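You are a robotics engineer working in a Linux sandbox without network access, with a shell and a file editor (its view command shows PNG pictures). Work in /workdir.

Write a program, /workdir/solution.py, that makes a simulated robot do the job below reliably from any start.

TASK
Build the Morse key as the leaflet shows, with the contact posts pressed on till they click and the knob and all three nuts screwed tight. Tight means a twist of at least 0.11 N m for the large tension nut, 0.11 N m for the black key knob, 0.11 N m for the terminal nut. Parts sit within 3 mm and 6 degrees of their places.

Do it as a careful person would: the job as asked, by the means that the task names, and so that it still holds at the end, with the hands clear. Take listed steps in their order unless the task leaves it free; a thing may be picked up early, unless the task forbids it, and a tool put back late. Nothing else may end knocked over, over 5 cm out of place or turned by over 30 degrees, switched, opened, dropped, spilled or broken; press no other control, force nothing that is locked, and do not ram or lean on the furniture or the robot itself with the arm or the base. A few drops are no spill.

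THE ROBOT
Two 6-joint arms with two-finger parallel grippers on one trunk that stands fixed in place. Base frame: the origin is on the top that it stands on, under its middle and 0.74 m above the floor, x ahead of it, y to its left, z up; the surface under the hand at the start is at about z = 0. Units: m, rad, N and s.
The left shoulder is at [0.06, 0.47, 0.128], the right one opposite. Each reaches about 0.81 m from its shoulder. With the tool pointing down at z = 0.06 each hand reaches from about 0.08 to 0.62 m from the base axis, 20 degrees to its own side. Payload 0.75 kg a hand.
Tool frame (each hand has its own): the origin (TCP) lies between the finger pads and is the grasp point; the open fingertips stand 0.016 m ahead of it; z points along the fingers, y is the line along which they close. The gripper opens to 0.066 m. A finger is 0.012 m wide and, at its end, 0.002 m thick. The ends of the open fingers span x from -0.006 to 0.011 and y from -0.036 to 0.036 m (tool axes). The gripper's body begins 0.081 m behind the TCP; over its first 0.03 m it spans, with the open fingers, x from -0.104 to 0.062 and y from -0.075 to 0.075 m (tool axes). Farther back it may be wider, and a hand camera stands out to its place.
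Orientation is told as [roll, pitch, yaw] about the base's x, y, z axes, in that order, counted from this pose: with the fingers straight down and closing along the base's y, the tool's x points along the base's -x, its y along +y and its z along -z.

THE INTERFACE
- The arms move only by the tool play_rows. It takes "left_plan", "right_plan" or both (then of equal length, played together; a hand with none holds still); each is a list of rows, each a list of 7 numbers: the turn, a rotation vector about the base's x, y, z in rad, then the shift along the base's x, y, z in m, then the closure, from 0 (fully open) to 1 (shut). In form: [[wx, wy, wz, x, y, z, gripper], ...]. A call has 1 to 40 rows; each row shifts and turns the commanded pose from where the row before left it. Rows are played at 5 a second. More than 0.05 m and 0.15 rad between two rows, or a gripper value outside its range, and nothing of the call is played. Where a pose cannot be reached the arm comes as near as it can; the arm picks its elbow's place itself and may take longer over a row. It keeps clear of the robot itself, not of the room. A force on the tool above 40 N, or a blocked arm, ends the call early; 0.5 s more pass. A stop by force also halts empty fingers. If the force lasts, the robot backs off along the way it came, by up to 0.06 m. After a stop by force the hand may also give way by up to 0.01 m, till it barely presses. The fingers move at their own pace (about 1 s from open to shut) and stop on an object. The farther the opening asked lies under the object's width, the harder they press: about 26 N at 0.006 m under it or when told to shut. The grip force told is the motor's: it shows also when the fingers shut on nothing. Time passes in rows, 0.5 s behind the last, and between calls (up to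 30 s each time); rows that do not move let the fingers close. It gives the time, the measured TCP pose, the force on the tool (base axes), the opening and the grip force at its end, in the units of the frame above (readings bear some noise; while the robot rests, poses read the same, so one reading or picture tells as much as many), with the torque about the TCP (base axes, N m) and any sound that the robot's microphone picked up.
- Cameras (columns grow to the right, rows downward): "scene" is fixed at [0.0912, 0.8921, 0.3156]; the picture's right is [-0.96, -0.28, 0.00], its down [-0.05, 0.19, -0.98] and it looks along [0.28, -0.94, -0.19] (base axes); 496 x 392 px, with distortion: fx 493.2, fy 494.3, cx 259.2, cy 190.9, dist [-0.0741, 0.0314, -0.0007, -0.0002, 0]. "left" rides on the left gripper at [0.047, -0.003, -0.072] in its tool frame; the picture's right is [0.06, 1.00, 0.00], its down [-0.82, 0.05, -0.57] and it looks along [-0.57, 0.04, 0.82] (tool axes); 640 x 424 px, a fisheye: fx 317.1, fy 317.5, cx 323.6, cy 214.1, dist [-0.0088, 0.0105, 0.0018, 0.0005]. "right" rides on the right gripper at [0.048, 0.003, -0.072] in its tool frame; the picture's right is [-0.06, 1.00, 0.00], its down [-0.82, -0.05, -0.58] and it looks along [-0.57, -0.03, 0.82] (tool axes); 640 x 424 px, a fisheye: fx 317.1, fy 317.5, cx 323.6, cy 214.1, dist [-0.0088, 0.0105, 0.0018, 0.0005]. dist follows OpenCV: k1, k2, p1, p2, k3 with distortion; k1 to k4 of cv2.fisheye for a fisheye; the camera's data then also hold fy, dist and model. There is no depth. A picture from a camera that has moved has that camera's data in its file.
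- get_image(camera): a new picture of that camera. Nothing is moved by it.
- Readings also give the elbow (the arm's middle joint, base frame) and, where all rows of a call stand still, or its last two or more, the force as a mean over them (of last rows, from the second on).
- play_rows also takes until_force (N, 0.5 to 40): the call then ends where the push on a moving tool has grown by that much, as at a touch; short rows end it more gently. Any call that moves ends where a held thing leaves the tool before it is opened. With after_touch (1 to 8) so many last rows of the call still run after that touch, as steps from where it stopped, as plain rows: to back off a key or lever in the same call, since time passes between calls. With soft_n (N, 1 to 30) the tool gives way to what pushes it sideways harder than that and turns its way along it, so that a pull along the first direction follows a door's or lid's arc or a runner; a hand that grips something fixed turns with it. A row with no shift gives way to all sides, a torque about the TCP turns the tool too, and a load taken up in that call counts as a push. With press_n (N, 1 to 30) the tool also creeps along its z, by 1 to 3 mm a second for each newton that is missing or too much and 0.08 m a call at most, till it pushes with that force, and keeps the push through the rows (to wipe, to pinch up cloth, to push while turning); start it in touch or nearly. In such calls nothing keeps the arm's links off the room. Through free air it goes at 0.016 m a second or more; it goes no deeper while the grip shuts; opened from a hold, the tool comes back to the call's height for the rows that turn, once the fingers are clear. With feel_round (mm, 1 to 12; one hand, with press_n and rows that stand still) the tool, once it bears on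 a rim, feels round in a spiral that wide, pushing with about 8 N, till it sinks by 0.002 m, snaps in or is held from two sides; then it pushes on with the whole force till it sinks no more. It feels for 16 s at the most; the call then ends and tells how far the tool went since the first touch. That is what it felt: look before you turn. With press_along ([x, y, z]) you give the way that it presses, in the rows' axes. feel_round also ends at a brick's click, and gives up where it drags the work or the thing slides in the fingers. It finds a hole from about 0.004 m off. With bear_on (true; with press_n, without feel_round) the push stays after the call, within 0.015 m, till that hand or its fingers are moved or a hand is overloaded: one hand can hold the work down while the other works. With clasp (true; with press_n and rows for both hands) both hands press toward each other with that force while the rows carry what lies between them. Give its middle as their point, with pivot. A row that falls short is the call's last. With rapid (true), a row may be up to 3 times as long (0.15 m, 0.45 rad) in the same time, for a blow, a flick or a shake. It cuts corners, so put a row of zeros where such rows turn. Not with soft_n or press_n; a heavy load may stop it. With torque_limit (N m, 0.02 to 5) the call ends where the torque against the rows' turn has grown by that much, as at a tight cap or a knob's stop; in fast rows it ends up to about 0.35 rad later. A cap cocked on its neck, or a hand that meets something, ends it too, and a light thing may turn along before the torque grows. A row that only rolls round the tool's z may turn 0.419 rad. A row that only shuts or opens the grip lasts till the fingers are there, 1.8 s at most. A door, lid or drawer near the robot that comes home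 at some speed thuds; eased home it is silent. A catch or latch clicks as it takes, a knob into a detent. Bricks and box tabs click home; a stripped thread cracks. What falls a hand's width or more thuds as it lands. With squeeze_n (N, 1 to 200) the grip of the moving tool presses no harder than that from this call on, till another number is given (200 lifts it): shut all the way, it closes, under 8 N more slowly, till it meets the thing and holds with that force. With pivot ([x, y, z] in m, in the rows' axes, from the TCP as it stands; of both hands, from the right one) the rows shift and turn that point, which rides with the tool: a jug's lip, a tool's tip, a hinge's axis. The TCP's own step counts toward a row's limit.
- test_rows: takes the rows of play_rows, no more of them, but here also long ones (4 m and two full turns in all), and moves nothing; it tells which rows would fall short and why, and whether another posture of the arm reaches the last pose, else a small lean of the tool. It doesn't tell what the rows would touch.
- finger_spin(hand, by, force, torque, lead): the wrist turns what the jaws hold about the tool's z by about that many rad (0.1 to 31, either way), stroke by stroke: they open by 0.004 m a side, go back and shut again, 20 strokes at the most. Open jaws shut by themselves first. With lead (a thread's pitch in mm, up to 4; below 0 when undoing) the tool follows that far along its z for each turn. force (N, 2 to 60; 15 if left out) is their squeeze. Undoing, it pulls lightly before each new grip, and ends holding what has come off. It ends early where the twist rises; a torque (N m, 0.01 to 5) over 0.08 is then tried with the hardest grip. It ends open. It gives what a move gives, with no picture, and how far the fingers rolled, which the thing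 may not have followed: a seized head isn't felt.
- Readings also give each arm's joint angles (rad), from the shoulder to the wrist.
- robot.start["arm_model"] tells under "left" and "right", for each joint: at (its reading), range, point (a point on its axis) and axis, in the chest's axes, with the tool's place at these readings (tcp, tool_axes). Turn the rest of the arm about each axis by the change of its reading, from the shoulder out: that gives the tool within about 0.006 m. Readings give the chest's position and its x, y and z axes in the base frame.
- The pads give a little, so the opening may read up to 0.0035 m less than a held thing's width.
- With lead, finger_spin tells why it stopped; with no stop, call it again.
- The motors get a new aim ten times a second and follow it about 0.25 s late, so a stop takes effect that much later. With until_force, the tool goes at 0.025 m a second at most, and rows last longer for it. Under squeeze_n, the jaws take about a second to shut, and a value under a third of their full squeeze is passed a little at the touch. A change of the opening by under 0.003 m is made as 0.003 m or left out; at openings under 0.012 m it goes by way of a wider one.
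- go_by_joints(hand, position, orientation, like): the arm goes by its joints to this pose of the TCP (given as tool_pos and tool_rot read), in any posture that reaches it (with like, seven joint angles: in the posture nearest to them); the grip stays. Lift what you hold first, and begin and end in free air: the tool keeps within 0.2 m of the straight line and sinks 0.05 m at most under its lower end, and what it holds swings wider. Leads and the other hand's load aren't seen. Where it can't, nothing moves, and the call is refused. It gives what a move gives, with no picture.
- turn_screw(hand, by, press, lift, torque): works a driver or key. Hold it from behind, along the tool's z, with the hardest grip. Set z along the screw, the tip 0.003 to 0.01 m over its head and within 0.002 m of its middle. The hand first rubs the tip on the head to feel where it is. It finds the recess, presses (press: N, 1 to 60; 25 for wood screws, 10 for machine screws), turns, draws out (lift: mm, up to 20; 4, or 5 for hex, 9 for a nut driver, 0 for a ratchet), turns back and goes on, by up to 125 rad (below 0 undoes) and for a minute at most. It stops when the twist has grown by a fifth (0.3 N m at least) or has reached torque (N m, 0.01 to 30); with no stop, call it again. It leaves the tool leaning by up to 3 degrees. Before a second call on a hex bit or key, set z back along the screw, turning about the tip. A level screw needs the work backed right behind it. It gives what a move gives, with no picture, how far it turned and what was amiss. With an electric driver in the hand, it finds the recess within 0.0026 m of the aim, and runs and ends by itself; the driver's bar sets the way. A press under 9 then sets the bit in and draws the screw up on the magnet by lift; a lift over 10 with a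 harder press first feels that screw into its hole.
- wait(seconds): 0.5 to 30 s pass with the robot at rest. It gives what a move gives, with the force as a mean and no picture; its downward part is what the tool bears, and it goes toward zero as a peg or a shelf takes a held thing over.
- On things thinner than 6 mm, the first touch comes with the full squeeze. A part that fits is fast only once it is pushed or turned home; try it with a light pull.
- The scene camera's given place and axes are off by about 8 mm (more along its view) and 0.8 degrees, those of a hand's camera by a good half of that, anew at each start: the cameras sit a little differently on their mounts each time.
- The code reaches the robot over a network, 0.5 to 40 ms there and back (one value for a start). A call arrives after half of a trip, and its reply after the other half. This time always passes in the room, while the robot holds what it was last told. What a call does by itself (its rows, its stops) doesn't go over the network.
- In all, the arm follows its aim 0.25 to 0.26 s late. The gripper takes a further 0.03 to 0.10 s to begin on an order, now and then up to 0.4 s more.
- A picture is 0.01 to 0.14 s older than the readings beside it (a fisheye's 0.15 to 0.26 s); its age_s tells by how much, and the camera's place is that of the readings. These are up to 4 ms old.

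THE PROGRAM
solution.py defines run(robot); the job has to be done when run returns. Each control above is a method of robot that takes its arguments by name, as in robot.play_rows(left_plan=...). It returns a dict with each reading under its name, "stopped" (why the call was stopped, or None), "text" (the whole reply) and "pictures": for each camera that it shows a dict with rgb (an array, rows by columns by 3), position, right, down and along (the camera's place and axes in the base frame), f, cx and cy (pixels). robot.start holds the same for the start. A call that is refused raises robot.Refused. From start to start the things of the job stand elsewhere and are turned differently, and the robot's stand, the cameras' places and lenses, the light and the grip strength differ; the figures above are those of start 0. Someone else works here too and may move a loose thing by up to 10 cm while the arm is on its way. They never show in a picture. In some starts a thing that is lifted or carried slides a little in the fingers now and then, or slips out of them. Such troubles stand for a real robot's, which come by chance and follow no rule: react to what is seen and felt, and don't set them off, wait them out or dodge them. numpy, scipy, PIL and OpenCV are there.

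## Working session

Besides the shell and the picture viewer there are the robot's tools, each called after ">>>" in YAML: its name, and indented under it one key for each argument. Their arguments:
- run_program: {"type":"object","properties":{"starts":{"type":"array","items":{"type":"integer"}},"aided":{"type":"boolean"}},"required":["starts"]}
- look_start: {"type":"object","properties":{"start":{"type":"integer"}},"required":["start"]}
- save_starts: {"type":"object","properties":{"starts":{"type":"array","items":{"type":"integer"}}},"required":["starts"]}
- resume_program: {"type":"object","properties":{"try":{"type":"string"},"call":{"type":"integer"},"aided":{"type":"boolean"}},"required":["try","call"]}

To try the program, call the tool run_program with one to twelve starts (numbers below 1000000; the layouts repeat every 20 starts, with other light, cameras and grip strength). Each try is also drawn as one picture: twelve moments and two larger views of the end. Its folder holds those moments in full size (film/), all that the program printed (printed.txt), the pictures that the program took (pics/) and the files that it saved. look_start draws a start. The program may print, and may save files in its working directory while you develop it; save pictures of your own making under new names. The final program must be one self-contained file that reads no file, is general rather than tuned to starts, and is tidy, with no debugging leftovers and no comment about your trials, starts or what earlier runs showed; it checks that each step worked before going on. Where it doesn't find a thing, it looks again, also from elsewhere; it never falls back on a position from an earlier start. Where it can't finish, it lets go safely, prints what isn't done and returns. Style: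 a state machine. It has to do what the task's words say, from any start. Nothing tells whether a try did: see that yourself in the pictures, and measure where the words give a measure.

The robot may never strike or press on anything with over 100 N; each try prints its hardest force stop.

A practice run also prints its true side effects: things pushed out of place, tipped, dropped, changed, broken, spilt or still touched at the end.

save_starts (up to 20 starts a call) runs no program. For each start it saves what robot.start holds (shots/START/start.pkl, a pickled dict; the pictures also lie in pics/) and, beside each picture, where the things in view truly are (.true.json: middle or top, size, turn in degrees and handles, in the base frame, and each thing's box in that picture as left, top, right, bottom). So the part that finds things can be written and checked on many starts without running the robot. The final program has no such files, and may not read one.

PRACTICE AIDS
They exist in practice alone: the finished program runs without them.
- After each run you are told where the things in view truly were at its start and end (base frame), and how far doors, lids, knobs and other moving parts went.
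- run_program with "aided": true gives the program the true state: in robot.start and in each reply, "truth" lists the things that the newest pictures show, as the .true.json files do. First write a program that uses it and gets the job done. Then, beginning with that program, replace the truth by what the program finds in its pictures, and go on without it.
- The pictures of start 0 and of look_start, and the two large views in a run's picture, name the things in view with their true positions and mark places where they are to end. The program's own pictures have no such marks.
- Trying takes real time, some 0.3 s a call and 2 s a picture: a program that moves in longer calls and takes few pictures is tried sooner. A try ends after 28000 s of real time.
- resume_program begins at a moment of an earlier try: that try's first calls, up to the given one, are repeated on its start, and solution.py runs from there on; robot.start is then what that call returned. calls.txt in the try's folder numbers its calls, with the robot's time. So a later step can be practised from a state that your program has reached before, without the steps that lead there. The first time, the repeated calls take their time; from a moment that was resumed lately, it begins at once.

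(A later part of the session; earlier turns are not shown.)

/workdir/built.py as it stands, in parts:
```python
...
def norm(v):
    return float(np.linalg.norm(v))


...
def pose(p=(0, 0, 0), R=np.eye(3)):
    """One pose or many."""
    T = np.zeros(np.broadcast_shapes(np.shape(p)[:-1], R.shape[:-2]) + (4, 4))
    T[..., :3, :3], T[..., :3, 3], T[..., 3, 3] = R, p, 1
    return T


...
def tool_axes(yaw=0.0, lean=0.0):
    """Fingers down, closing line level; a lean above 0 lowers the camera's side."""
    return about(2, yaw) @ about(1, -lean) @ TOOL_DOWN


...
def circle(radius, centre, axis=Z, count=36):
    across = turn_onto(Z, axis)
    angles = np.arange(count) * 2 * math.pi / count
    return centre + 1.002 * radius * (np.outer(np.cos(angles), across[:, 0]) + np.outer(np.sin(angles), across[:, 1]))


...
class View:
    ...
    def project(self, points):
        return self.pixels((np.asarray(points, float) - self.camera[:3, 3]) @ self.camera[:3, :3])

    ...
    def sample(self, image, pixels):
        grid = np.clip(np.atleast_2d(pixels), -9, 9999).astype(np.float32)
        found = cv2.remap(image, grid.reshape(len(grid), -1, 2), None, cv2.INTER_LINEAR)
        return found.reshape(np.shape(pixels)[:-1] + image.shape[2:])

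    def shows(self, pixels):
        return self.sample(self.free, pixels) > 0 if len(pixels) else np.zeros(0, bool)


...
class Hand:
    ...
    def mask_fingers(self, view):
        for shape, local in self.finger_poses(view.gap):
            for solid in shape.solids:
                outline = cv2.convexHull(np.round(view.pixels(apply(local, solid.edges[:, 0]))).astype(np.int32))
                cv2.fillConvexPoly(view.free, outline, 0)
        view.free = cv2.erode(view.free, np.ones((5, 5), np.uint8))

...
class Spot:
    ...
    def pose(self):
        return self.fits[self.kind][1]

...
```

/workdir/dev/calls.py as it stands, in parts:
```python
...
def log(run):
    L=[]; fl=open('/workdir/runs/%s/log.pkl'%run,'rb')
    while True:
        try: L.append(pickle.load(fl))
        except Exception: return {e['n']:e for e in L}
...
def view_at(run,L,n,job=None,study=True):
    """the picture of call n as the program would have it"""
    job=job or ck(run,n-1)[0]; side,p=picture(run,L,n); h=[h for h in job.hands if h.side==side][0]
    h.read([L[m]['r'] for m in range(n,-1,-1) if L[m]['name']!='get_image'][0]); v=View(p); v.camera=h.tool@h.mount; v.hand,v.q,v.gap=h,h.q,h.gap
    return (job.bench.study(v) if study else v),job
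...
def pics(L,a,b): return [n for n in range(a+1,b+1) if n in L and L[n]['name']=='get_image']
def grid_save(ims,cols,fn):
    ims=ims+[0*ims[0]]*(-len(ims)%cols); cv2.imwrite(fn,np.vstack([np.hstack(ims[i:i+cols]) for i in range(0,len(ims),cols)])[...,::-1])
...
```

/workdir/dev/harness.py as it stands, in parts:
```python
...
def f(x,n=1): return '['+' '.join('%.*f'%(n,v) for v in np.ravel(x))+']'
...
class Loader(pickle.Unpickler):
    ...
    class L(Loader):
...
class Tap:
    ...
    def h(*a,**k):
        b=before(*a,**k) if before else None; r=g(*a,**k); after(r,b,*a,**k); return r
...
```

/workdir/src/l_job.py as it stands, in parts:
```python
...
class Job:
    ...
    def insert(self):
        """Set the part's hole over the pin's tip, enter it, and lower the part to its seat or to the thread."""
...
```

```bash
cd /workdir && awk '/INSPECT spring/{p=1} p' runs/040_start178/trace.txt | grep -v " reg True" | cut -c1-330 | head -60; grep -h DROP runs/040_*/trace.txt
```

```text
INSPECT spring call 99 sim 175 real 529 cpu 51
   review True spring 0.76 nut 0.52 [-160.0 107.9 5.7] t90 d2 true [-160 108 6] t90 y90
PLAN spring call 103 sim 184 real 547 cpu 52
   plan Rstand 13.5(0,-35>54)@-56,90
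PICK spring call 103 sim 184 real 547 cpu 53
   confirm 0.53 [-159.6 106.5 5.5] t90 d0 by [0.4 -0.9 -0.2] true [-160 108 6] t90 y90
   SETBACK the coil spring was not where it had been seen
INSPECT spring call 105 sim 189 real 554 cpu 53
   review False spring 0.76 nut 0.52
   SETBACK the coil spring was not found
SURVEY spring call 109 sim 203 real 576 cpu 53
   stock 1 lever 1.06 [-46 -150]; cradle 1.14 [37 -91]; cradle 0.58 [-81 439]; plate 1.18 [62 -239]; knob 0.93 [-5 -198]; tnut 1.18 [77 -294]; post 0.62 [124 100]; red 1.18 [-137 -62]; nut 0.83 [-131 52]; nut 0.39 [-166 228]; bush 1.01 [45 246]; green 1.10 [-1 226]; knob 0.32 [-161 -312]; cradle 0.56 [-111 420]
   SETBACK the coil spring was not found
SURVEY spring call 134 sim 237 real 676 cpu 75
   travel short left [0.7 0.6 0.1 -12.4 16.1 -15.7]
   travel short left [0.9 1.1 0.0 -18.9 40.8 -33.1]
   stock 1 lever 0.96 [-45 -150]; cradle 1.12 [36 -93]; plate 1.19 [61 -241]; cradle 0.79 [-65 440]; knob 0.93 [-6 -204]; tnut 1.20 [77 -293]; post 0.85 [124 100]; nut 1.00 [-134 57]; green 1.20 [-2 224]; bush 1.08 [45 245]; red 1.18 [-137 -62]; nut 0.88 [-164 228]
   SETBACK the coil spring was not found
SURVEY spring call 159 sim 291 real 804 cpu 102
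   travel short left [0.7 0.5 -0.1 -8.6 15.8 -14.5]
   stock 1 lever 0.99 [-47 -150]; cradle 1.14 [36 -92]; plate 1.16 [61 -241]; knob 0.94 [-5 -201]; tnut 1.18 [77 -295]; post 0.79 [124 100]; nut 1.00 [-134 56]; red 1.20 [-137 -62]; green 1.19 [-2 225]; bush 1.09 [45 245]; nut 0.85 [-164 228]
   SETBACK the coil spring was not found
SURVEY spring call 184 sim 352 real 961 cpu 132
   stock 1 lever 1.02 [-45 -150]; cradle 1.14 [37 -91]; cradle 0.56 [-80 439]; plate 1.19 [62 -240]; knob 0.93 [-5 -199]; tnut 1.17 [77 -295]; post 0.72 [124 99]; red 1.18 [-137 -62]; nut 0.80 [-132 52]; nut 0.74 [-165 226]; green 1.11 [-1 225]; bush 1.01 [45 244]; cradle 0.57 [-111 421]; spring 0.31 [-161 -311]
INSPECT spring call 209 sim 414 real 1085 cpu 158
   review True knob 0.44 spring 0.36 [-170.2 -316.4 13.8] t90 d7 true [-8 -201 24] t0 y-93
PLAN spring call 213 sim 446 real 1130 cpu 160
   plan Rstand 327.6(29,-35>54)@-84,-210
PICK spring call 213 sim 446 real 1130 cpu 160
   !!214 right hand out of reach, approached as far as the arm can: row 1 (row 1: the arm would meet the robot's body; short by 0.005 m and 0.105 rad)
   travel short right [-32.5 -42.7 -83.3 10.1 6.1 16.6]
   SETBACK the coil spring could not be reached
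INSPECT spring call 214 sim 449 real 1134 cpu 160
   review True spring 0.42 knob 0.42 [-163.7 -310.2 10.0] t0 d-141 true [-227 161 6] t90 y79
PLAN spring call 218 sim 454 real 1147 cpu 162
   plan Rfit 312.7(0,-11>-12n)
PICK spring call 218 sim 454 real 1147 cpu 162
   !!219 right hand out of reach, approached as far as the arm can: row 1 (row 1: the arm would meet the robot's body; short by 0.005 m and 0.07 rad)
   travel short right [-21.9 9.7 -2.3 14.4 18.6 -1.8]
   SETBACK the coil spring could not be reached
INSPECT spring call 219 sim 456 real 1150 cpu 162
   !!220 stopped in row 3 (right hand): the arm was blocked (arm near the robot's body); the commanded pose is now the measured one
   travel short right [-31.6 -10.7 0.4 -13.9 22.7 -1.9]
   review True knob 0.46 spring 0.42 post 0.31 [-171.1 -313.9 13.8] t90 d0 true [-8 -201 24] t0 y-93
PLAN spring call 224 sim 459 real 1161 cpu 164
   plan Rfit 309.5(0,-17>-18n)
PICK spring call 224 sim 459 real 1161 cpu 164
   !!225 right hand out of reach, approached as far as the arm can: row 2 (row 2: the arm would meet the robot's body; short by 0.006 m and 0.07 rad)
   travel short right [-15.3 4.0 -0.1 13.4 16.4 2.0]
   SETBACK the coil spring could not be reached
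INSPECT spring call 225 sim 462 real 1165 cpu 164
   review True knob 0.39 [-171.7 -314.2 12.6] t64 d21 true [-8 -201 24] t0 y-93
   SETBACK the coil spring was not found
SURVEY spring call 229 sim 470 real 1184 cpu 165
   travel short left [-0.3 -0.3 -0.0 -12.4 16.2 -7.3]
   travel short left [0.7 0.2 -0.1 -20.8 42.6 -29.1]
   stock 1 lever 0.95 [-45 -150]; cradle 1.13 [36 -93]; plate 1.17 [61 -241]; cradle 0.66 [-66 440]; knob 0.93 [-5 -204]; tnut 1.20 [77 -293]; post 0.87 [124 100]; nut 1.00 [-134 57]; green 1.20 [-2 224]; bush 1.08 [45 244]; red 1.18 [-137 -62]; nut 0.88 [-164 228]
   SETBACK the coil spring was not found
SURVEY spring call 254 sim 507 real 1297 cpu 197
   stock 1 lever 0.99 [-47 -150]; cradle 1.14 [36 -92]; plate 1.18 [61 -241]; knob 0.94 [-5 -201]; tnut 1.17 [77 -295]; post 0.82 [124 100]; nut 0.95 [-133 56]; red 1.20 [-137 -62]; bush 1.08 [45 245]; green 1.19 [-2 225]; nut 0.86 [-164 228]
   DROP post [-0.1 0.5 0.0] true [-42 0 39] t0 y157 seat [-42 -0 38]
   DROP plate [3.9 1.0 0.0] true [-54 13 47] t66 y-140 seat [-71 1 61]
   DROP bush [1.6 -3.7 0.0] true [-111 -19 14] t0 y-130 seat [-15 -2 62]
   DROP knob [0.2 -0.5 0.0] true [-71 1 81] t0 y65 seat [-72 1 77]
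   DROP spring [-0.5 0.1 0.0] true [-11 3 78] t35 y-53 seat [-13 -1 38]
   DROP bush [0.0 -0.5 0.0] true [-18 -7 75] t143 y172 seat [-18 -7 62]
   DROP cradle [0.1 -0.5 0.0] true [14 0 45] t0 y-90 seat [15 -1 45]
   DROP plate [0.5 -0.1 0.0] true [-67 1 60] t0 y-115 seat [-67 0 59]
   DROP tnut [5.0 -6.2 0.0] true [14 -81 20] t90 y-81 seat [-10 6 73]
   DROP knob [7.8 -1.8 0.0] true [-58 7 77] t0 y149 seat [-70 9 77]
   DROP red [0.4 0.3 0.0] true [58 -38 35] t0 y-144 seat [59 -38 35]
   DROP bush [0.4 -8.0 0.0] true [-30 -13 32] t0 y148 seat [-14 -4 62]
   DROP nut [0.2 0.4 0.0] true [43 -28 35] t180 y-100 seat [59 -38 47]
   DROP bush [12.4 -6.5 0.0] true [-8 -25 32] t0 y178 seat [-13 1 62]
   DROP tnut [-11.9 -7.3 0.0] true [-26 -111 20] t90 y93 seat [-13 1 73]
   DROP knob [-1.4 3.8 0.0] true [-102 38 23] t66 y79 seat [-71 3 76]
   DROP post [3.6 1.7 0.0] true [-29 10 35] t90 y133 seat [-42 0 38]
   DROP plate [-8.0 -0.3 0.0] true [-117 -3 12] t180 y-30 seat [-73 -1 60]
   DROP tnut [-0.7 3.9 0.0] true [-21 26 35] t180 y-115 seat [-17 -4 73]
   DROP knob [-8.0 0.4 0.0] true [-167 20 12] t64 y-136 seat [-74 4 77]
   DROP spring [3.5 -1.9 0.0] true [30 13 34] t90 y-75 seat [-15 -2 38]
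   DROP bush [2.0 -3.5 0.0] true [-13 -94 14] t180 y-156 seat [-16 -5 62]
   DROP tnut [5.3 -2.8 0.0] true [-4 -1 68] t53 y97 seat [-17 -4 73]
   DROP cradle [-3.7 -1.5 0.0] true [-16 0 38] t90 y-92 seat [14 -2 45]
   DROP plate [-13.8 -2.3 0.0] true [-122 1 12] t180 y-35 seat [-71 0 61]
   DROP bush [5.4 2.7 0.0] true [33 10 32] t180 y14 seat [-16 -2 62]
   DROP red [3.4 -2.2 0.0] true [134 -38 17] t90 y-117 seat [59 -39 35]
   DROP lever [0.3 0.4 0.0] true [-9 -2 60] t0 y-91 seat [-8 -2 60]
   DROP tnut [2.7 -1.3 0.0] true [12 -14 68] t180 y107 seat [-15 -2 73]
   DROP nut [-4.0 0.4 0.0] true [39 -40 35] t180 y30 seat [59 -39 47]
   DROP lever [-1.2 2.8 0.0] true [-32 100 22] t0 y-55 seat [-7 -1 60]
   DROP bush [-2.5 -1.6 0.0] true [-37 -142 17] t90 y100 seat [-13 -2 62]
   DROP nut [8.7 -4.9 0.0] true [100 -63 18] t90 y97 seat [59 -41 47]
   DROP lever [11.2 -4.4 0.0] true [25 -47 32] t141 y122 seat [-7 -1 60]
   DROP plate [2.9 -0.7 0.0] true [-68 -1 60] t0 y-132 seat [-70 -2 61]
```

```bash
cd /workdir && sed -n 70,182p src/j_plan.py; cat src/g_scene.py
```

```text
        for some in np.array_split(order[:most], 1 + min(most, len(order)) // 400):
            flat[some] += self.terrain.crowding(tools.reshape(-1, 4, 4)[some], *hand_points(opening))
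        return cost

    def seat_cost(self, hand, hold):
        tools = self.seats @ hold
        over_pin = shifted(tools, Z * (self.rise + 0.004))
        # While the plate goes on, the lever has to show between the fingers.
        askew = 25 * (1 + tools[:, :3, 0] @ self.seats[0, :3, 0]) * (self.kind is PLATE)
        return self.cost(hand, tools, self.kind.width + NARROW, hand.strain(over_pin) / 2 + askew)

    def free_spots(self, turns, near):
        """Poses of the part, turned in these ways, on bare stretches of the board; those far from near cost more."""
        places = grid(np.arange(-112, 113, 28), np.arange(-270, 271, 30), 0)
        lowest = (self.kind.shape.corners @ turns[:, 2, :3].T).min(0)
        resting = Z * (BOARD_TOP - lowest)[:, None] - turns[:, :3, :3] @ self.kind.middle * (1, 1, 0)
        poses = shifted(turns, places[:, None] + resting).reshape(-1, 4, 4)
        points = self.kind.points[::3] @ np.swapaxes(poses[:, :3, :3], 1, 2) + poses[:, None, :3, 3]
        bare = (self.terrain.padded[3][self.terrain.cells(points)] < BOARD_TOP + (MARGINS[3][1] + 0.1) * MM).all(1)
        poses = poses[bare & (np.abs(points[..., :2]) < BOARD_HALF - 0.012).all((1, 2))]
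        return poses, 4 * (np.linalg.norm(poses[:, :2, 3] - near[:2], axis=1) + np.linalg.norm(poses[:, :2, 3], axis=1))

    def onward_cost(self, poses, leans, hand_costs):
        """The cost of taking the part again from each of these poses with one of these leans."""
        again = np.array([hold_at(Z * self.kind.heights[0], lean, yaw) for lean, yaw in leans])
        return np.min([self.cost(hand, poses[:, None] @ again, self.kind.width + WIDE, extra, 4000).min(1)
                       for hand, extra in hand_costs.items()], 0)

    def goals(self, near):
        """For standing and for lying: the poses to choose from, and what is still to come from each."""
        kind = self.kind
        fitting = {hand: (costs.min(1) + self.hold_costs).min() for hand, costs in self.seat_costs.items()}
        poses, costs = self.free_spots(spins(1 if kind.round else 12), near)
        upright = [(0, k * math.pi / 4) for k in range(0, 8, 1 if kind.round else 4)]
        costs += ONE_MORE_PASS + self.onward_cost(poses, upright, fitting)
        if kind.round:
            poses, costs = (poses[:, None] @ spins(18)).reshape(-1, 4, 4), np.repeat(costs, 18)
        goals = {STAND: (poses, costs)}
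        if kind not in (LEVER, PLATE):
            poses, costs = self.free_spots(spins(12) @ pose(R=about(1, math.pi / 2)), near)
            standing = {hand: min(cost, min(fitting.values()) + 2) for hand, cost in fitting.items()}
            costs += 2 * ONE_MORE_PASS + 2 + self.onward_cost(poses, [(-38 * DEG, math.pi), (52 * DEG, 0)], standing)
            goals[LAY] = (np.concatenate([poses, poses @ spins(2)[1]]), np.tile(costs, 2))
        return goals

    def fitting(self, move, seat_costs):
        """The move that takes the part, so gripped, to its seat; its goal counts from the seat."""
        return move._replace(cost=move.cost + seat_costs.min(), goal=self.seat_turns[seat_costs.argmin()], purpose=FIT)

    def putting_down(self, move, best):
        """A move that takes the part, so gripped, to a free spot, if it is better than the best so far."""
        self.choices = self.choices or self.goals(move.part[:3, 3])
        for purpose, (poses, onward) in self.choices.items():
            for drop, extra in ((0.5 * MM, 0), (2.5 * MM, 1.5)):
                bias = np.where(move.cost + extra + onward < best.cost, move.cost + extra + onward, np.inf)
                costs = self.cost(move.hand, shifted(poses @ move.hold, Z * drop), move.width + NARROW, bias, 150)
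                if len(costs) and costs.min() < best.cost:
                    goal = shifted(poses[costs.argmin()], Z * drop)
                    best = move._replace(cost=costs.min(), goal=goal, purpose=purpose)
        return best

    def plan(self, T, whim):
        """The best pass for the part at pose T; whim(count) stirs the costs after passes that failed."""
        parts = same_poses(self.kind, T)
        takes, gaps = [], [(WIDE, 0), (NARROW, 1)]
        for hand, width, (gap, extra) in itertools.product(self.hands, np.unique(self.widths), gaps):
            some = np.flatnonzero(self.widths == width)
            bias = self.hold_costs[some] + extra + whim(len(some))
            costs = self.cost(hand, parts[:, None] @ self.holds[some], width + gap, bias, 4000)
            takes += [(Move(cost.min(), hand, parts[cost.argmin()], self.holds[k], width, gap, None, None), k)
                      for k, cost in zip(some, costs.T) if np.isfinite(cost.min())]
        takes.sort(key=lambda take: take[0].cost)
        direct = [self.fitting(move, self.seat_costs[move.hand][k]) for move, k in takes]
        best = min([NO_MOVE] + direct, key=lambda move: move.cost)
        least, tried = min(costs.min() for costs in self.seat_costs.values()) + ONE_MORE_PASS, set()
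        for move, k in takes:
            if move.cost + least < best.cost and (move.hand, k) not in tried:
                tried.add((move.hand, k))
                best = self.putting_down(move, best)
        return best

    def plan_on(self, move, may_fit):
        """The best way on for a part that is in the hand already."""
        move = move._replace(cost=0.0)
        may_fit = may_fit and angle_between(move.hold[:3, 2], -Z) < self.kind.most_lean + 5 * DEG
        return self.putting_down(move, self.fitting(move, self.seat_cost(move.hand, move.hold)) if may_fit else NO_MOVE)


def between_fingers(kind, held):
    """A part's pose in the tool's frame once the shut fingers have centred it and squared it up."""
    grip = apply(inverse(held), PADS) * ((0, 0, 1) if kind.round else (1, 0, 1))
    if not kind.round:
        facing = held[:3, 1] * np.sign(held[1, 1])
    elif abs(held[1, 2]) > 0.7:
        grip, facing = kind.middle, held[:3, 2] * np.sign(held[1, 2])
    else:
        facing = unit(Y - held[:3, 2] * held[1, 2])
    return pose(apply(held, grip) * (1, 0, 1), turn_onto(facing, Y) @ held[:3, :3]) @ pose(-grip)


def upright_tool(hand, point, roll):
    """A pose at a point with the last joint at roll, as nearly upright as the arm's reach allows."""
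    outward = unit((point - apply(hand.calibration.robot(), hand.arm.shoulder)) * (1, 1, 0))
    for lean in np.arange(12) * DEG:
        T = pose(point, tool_axes(math.atan2(outward[1], outward[0]), lean))
        q = hand.angles(T @ pose(-PADS))
        if hand.calibration.true_angles(hand, q)[2] > 0.58:
            break
    return T @ pose(R=about(2, roll - q[5]))


def outlook(hands, terrain, centre, wish, distance, in_use):
    """A hand, and a pose from which its camera sees a point as nearly as may be from the wished direction."""
# --------------------------------------------------------------------------
# Finding the kit, and the camera's pose from it
# --------------------------------------------------------------------------


def locate_board(views):
    """The board's x, y and turn in the frame of the cameras' poses."""
    cell, half = 0.005, 130
    axis = (np.arange(2 * half + 1) - half) * cell
    x, y = np.meshgrid(axis, axis, indexing="ij")
    green, dark = np.zeros(x.shape, np.float32), np.zeros(x.shape, np.float32)
    for view in views:
        pixels = view.project(np.stack([x + 0.35, y, np.full(x.shape, 0.015)], -1))
        shown = view.shows(pixels) & (np.abs(x) < 0.25)
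        colour = view.sample(view.rgb, pixels) + 4.0
        hue, light = np.log(colour[..., 1] / colour[..., 0]), np.log(colour.mean(-1))
        if shown.sum() > 200:
            green += shown * np.clip((hue - np.mean(np.percentile(hue[shown], (20, 90)))) / 0.08, -1, 1)
            dark += shown * np.clip((np.median(light[shown]) - light) / 0.4, 0, 1)
    best = (-np.inf, None)
    x, y = x[50:-50, 50:-50], y[50:-50, 50:-50]
    for angle in np.arange(-20, 21, 4) * DEG:
        along = np.abs(x * math.cos(angle) + y * math.sin(angle))
        across = np.abs(y * math.cos(angle) - x * math.sin(angle))
        on_board = np.maximum(along - BOARD_HALF[0], across - BOARD_HALF[1])
        on_base = np.maximum(along - BASE_HALF[0], across - BASE_HALF[1])
        edge = np.sign(on_board) * (np.abs(on_board) < 0.04)
        spot = 3.0 * (on_base < 0) - 1.5 * ((on_base > 0) & (on_base < 0.04))
        score = sum(cv2.matchTemplate(image, pattern.astype(np.float32), cv2.TM_CCORR)
                    for image, pattern in ((green, edge), (dark, spot)))
        i, j = np.unravel_index(score.argmax(), score.shape)
        best = max(best, (score[i, j], (0.35 + (i - 50) * cell, (j - 50) * cell, angle)))
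    return best[1]


def register(view, screens=()):
    """Measure the poses of hand and base from a picture; screens are shapes that may hide the edges."""
    hand, calibration = view.hand, view.hand.calibration
    H = calibration.expect(hand, view.q)
    expected = H @ calibration.cover @ H.T
    tool, base = calibration.tool(hand, view.q), calibration.numbers[BASE_PLACE].copy()
    variance = np.diag(expected)
    doubt = math.sqrt(variance[3:8].sum()) / max(0.08, (tool @ hand.mount)[2, 3]) + math.sqrt(variance[:3].sum())
    spans = [span for span in (70, 30, 12) if span < 5 * doubt * view.focal[0]] + [6, 3]

    def place(x):
        local = inverse(moved(tool, x[:6]) @ hand.mount)
        return [local] + [local @ flat_pose(base + x[6:])] * 2

    def probe(poses, span):
        hiding = [(shape, poses[0] @ T) for shape, T in screens]
        pins = np.full(len(FITTINGS.edges), span < 15)
        return [Probes(view, BOARD, poses[0], span, greener_outside, hiding + [(BASE, poses[1]), (FIXTURES, poses[0])]),
                Probes(view, BASE, poses[1], span, darker_inside, hiding + [(FITTINGS, poses[1])]),
                Probes(view, FITTINGS, poses[1], span, brighter_inside, hiding, pins)]

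    def attempt(spans):
        step, cover, support = adjust(probe, place, np.zeros(9), expected, spans)
        support = np.concatenate(support)
        return support.mean() if len(support) > 20 else 0.0, step, cover

    # A wide search can be drawn into the base's shadow, so a narrow one is tried as well.
    trials = [attempt(spans)] + ([attempt(spans[-3:])] if len(spans) > 3 else [])
    support, step, cover = max(trials, key=lambda trial: trial[0])
    sound = support > 0.4
    if sound:
        calibration.learn(H, step, cover)
    view.camera = calibration.tool(hand, view.q) @ hand.mount
    return sound
```

```bash
cd /workdir && cat > tmp/v178.py <<'E'
import sys; sys.path.insert(0,'/workdir/dev')
from calls import *
run='040_start178'; L=log(run)
P=pics(L,99,134); ims=[]
for n in P:
    t=[t for t in L[n]['r'].get('truth',[]) if 'spring' in t['name']]
    v,job=view_at(run,L,n)
    p=v.project(np.array([[-.227,.161,.006]]))[0]
    print(n,v.hand.side,f(v.camera[:3,3]*1e3,0),[x['centre'] for x in t],f(p,0),v.shows(p[None])[0],'%.2f'%norm(v.camera[:3,3]-(-.227,.161,.006)))
    if v.shows(p[None])[0]:
        im=v.rgb.copy(); cv2.circle(im,tuple(int(x) for x in p),16,(255,0,255),1); ims.append(im)
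grid_save(ims[:4],2,'tmp/a.png')
E
python tmp/v178.py; ls runs/040_start178/film
```

```text
101 right [-65 102 102] [[0.16, -0.012, 0.006]] [240 220] True 0.20
103 right [-192 147 132] [[0.16, -0.012, 0.006]] [286 -68] False 0.13
105 right [-145 114 132] [[0.16, -0.012, 0.006]] [438 40] True 0.16
107 right [-70 136 104] [[0.093, 0.041, 0.006]] [200 198] False 0.19
109 right [-208 70 124] [[0.093, 0.041, 0.006]] [430 -23] False 0.15
111 right [-156 -211 202] [[0.093, 0.041, 0.006]] [712 19] False 0.43
113 right [-39 -218 201] [[0.093, 0.041, 0.006]] [710 -84] False 0.47
115 right [83 -214 200] [[0.093, 0.041, 0.006]] [690 -175] False 0.52
117 right [14 -168 202] [[0.093, 0.041, 0.006]] [523 323] False 0.45
119 right [12 -289 201] [[0.093, 0.041, 0.006]] [492 369] False 0.55
121 right [15 -409 202] [[0.093, 0.041, 0.006]] [470 396] True 0.65
124 left [-153 211 205] [[0.093, 0.041, 0.006]] [247 -96] False 0.22
126 left [-29 219 204] [[0.093, 0.041, 0.006]] [249 -240] False 0.29
128 left [85 215 205] [[0.093, 0.041, 0.006]] [272 -314] False 0.37
130 left [16 160 206] [[0.093, 0.041, 0.006]] [27 54] False 0.31
132 left [20 280 202] [[0.093, 0.041, 0.006]] [54 184] False 0.34
134 left [16 401 205] [[0.093, 0.041, 0.006]] [99 273] False 0.40
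00_0s.png
01_26s.png
02_82s.png
03_118s.png
04_162s.png
05_208s.png
06_277s.png
07_406s.png
08_541s.png
09_781s.png
10_1022s.png
11_1213s.png
```

```bash
cd /workdir && cat > tmp/v178.py <<'E'
import sys; sys.path.insert(0,'/workdir/dev')
from calls import *
run='040_start178'; L=log(run); ims=[]
for n in (107,130,132,134):
    v,job=view_at(run,L,n)
    p=v.project(np.array([[-.227,.161,.006]]))[0]
    im=v.rgb.copy(); im[v.clear==0]=(im[v.clear==0]*0.6+(0,0,70)).astype(np.uint8); cv2.circle(im,tuple(int(x) for x in p),16,(255,0,255),1); ims.append(im)
grid_save(ims[:4],2,'tmp/a.png')
E
python tmp/v178.py; sed -n '/^class View/,/^def /p' src/c_vision.py
```

```text
class View:
    """A fisheye picture with the pose of its camera."""

    def __init__(self, picture):
        self.rgb = picture["rgb"]
        self.focal = np.array([picture["f"], picture.get("fy", picture["f"])])
        self.centre = np.array([picture["cx"], picture["cy"]])
        self.lens = np.array(picture["dist"][:4])
        axes = np.array([picture["right"], picture["down"], picture["along"]]).T
        self.told = pose(picture["position"], Rotation.from_matrix(axes).as_matrix())
        self.camera = self.told
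        rows, columns = np.indices(self.rgb.shape[:2])
        self.free = (np.hypot(columns - self.centre[0], rows - self.centre[1]) < 1.05 * self.focal[0]).astype(np.uint8)

    def pixels(self, local):
        """Where points given in the camera's frame show."""
        off = np.hypot(local[..., 0], local[..., 1]) + 1e-12
        angle = np.arctan2(off, local[..., 2])
        square, k = np.minimum(angle * angle, 1.7), self.lens
        scale = angle * (1 + square * (k[0] + square * (k[1] + square * (k[2] + square * k[3])))) / off
        return local[..., :2] * scale[..., None] * self.focal + self.centre

    def project(self, points):
        return self.pixels((np.asarray(points, float) - self.camera[:3, 3]) @ self.camera[:3, :3])

    def rays(self, pixels):
        flat = (np.asarray(pixels, float) - self.centre) / self.focal
        radius = np.linalg.norm(flat, axis=-1, keepdims=True) + 1e-12
        angle, k = radius, self.lens
        for _ in range(5):
            square = angle * angle
            angle = radius / (1 + square * (k[0] + square * (k[1] + square * (k[2] + square * k[3]))))
        return np.concatenate([flat / radius * np.sin(angle), np.cos(angle)], -1) @ self.camera[:3, :3].T

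    def sample(self, image, pixels):
        grid = np.clip(np.atleast_2d(pixels), -9, 9999).astype(np.float32)
        found = cv2.remap(image, grid.reshape(len(grid), -1, 2), None, cv2.INTER_LINEAR)
        return found.reshape(np.shape(pixels)[:-1] + image.shape[2:])

    def shows(self, pixels):
        return self.sample(self.free, pixels) > 0 if len(pixels) else np.zeros(0, bool)


def any_contrast(slope, level):
```

View /workdir/tmp/a.png

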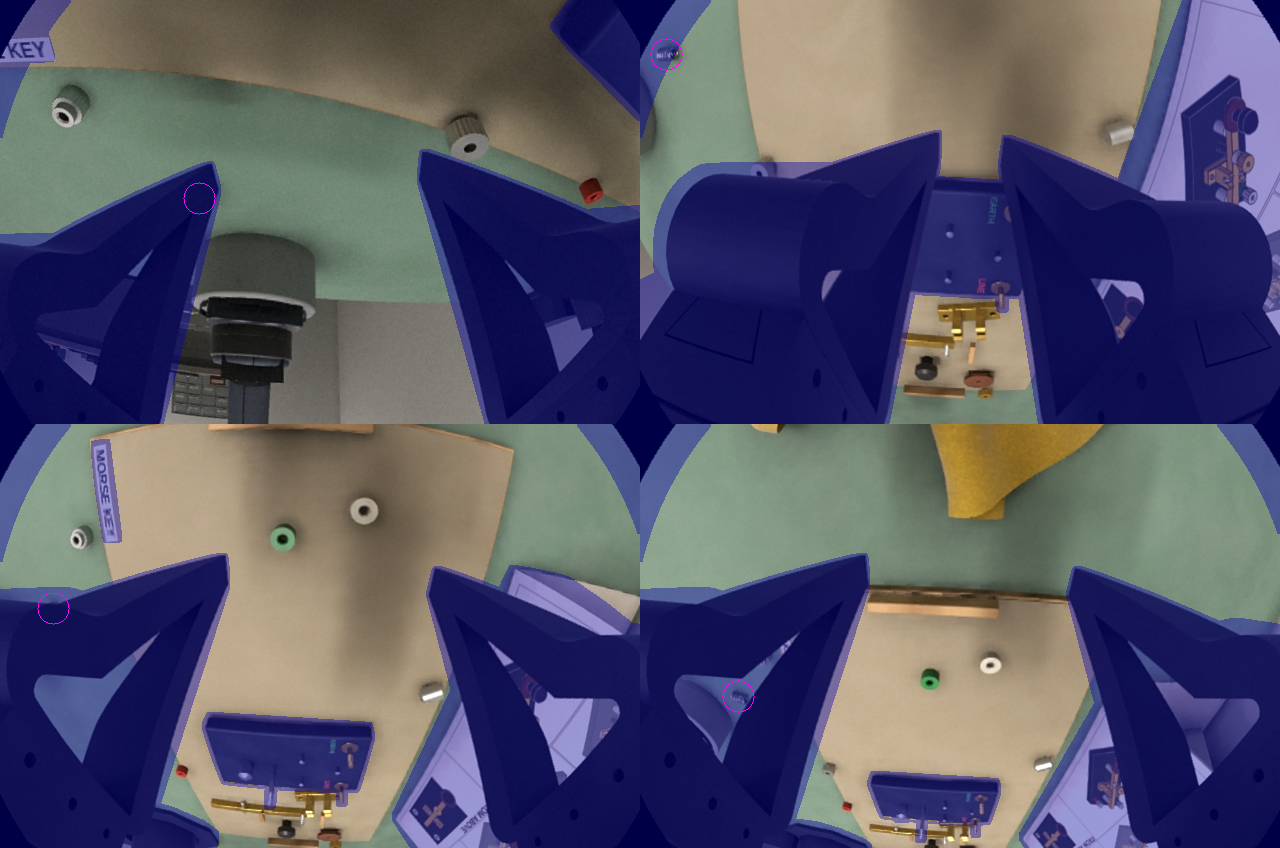

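```bash
cd /workdir && cat > tmp/cover.py <<'E'
import sys; sys.path.insert(0,'/workdir/dev')
from calls import *
import copy
run='040_start178'; L=log(run)
x,y=np.meshgrid(np.arange(-0.27,0.24,4*MM),np.arange(-0.45,0.45,4*MM),indexing='ij'); P=np.stack([x,y,0*x+0.01],-1)
v0,job=view_at(run,L,111,study=False); hands={h.side:h for h in job.hands}
masks={}
def view(hand,T,gap):
    v=copy.copy(v0); v.free=v0.free.copy(); v.gap=gap; v.hand=hand; v.camera=T@hand.mount
    if (hand.side,gap) not in masks: hand.mask_fingers(v); masks[hand.side,gap]=v.free
    v.free=masks[hand.side,gap]; return v
def cover(views,shift):
    dx,dy,height=shift; tot=np.zeros(x.shape)
    for side,s in SIDES.items():
        for vx,vy,yaw,gap in views:
            T=pose((vx+dx,s*(vy+dy),height),tool_axes(s*yaw)); v=view(hands[side],T,gap)
            tot+=v.sample(v.free,v.project(P))/np.square(np.square(P-v.camera[:3,3]).sum(-1))
    return tot/(tot+0.33**-4)
def pic(c):
    im=cv2.applyColorMap(np.uint8(np.clip((c-0.4)/0.6,0,1)*255),cv2.COLORMAP_JET)[...,::-1].copy()
    im[(np.abs(np.abs(x)-0.14)<0.002)&(np.abs(y)<0.3)|(np.abs(np.abs(y)-0.3)<0.002)&(np.abs(x)<0.14)]=255
    return cv2.resize(im[::-1,::-1],None,fx=1.8,fy=1.8,interpolation=cv2.INTER_NEAREST)
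if __name__=='__main__':
    EXTRA=[(-0.09,0.1,2.8,OPEN),(-0.09,0.27,3.14,OPEN),(0.08,0.33,0,OPEN)]
    grid_save([pic(cover(SURVEY,s)) for s in SURVEY_SHIFTS]+[pic(cover(SURVEY+EXTRA,s)) for s in SURVEY_SHIFTS],3,'tmp/a.png')
E
python tmp/cover.py; grep -n -A8 "^def tool_axes" src/*.py
```

```text
src/a_basics.py:107:def tool_axes(yaw=0.0, lean=0.0):
src/a_basics.py-108-    """Fingers down, closing line level; a lean above 0 lowers the camera's side."""
src/a_basics.py-109-    return about(2, yaw) @ about(1, -lean) @ TOOL_DOWN
src/a_basics.py-110-
src/a_basics.py-111-
```

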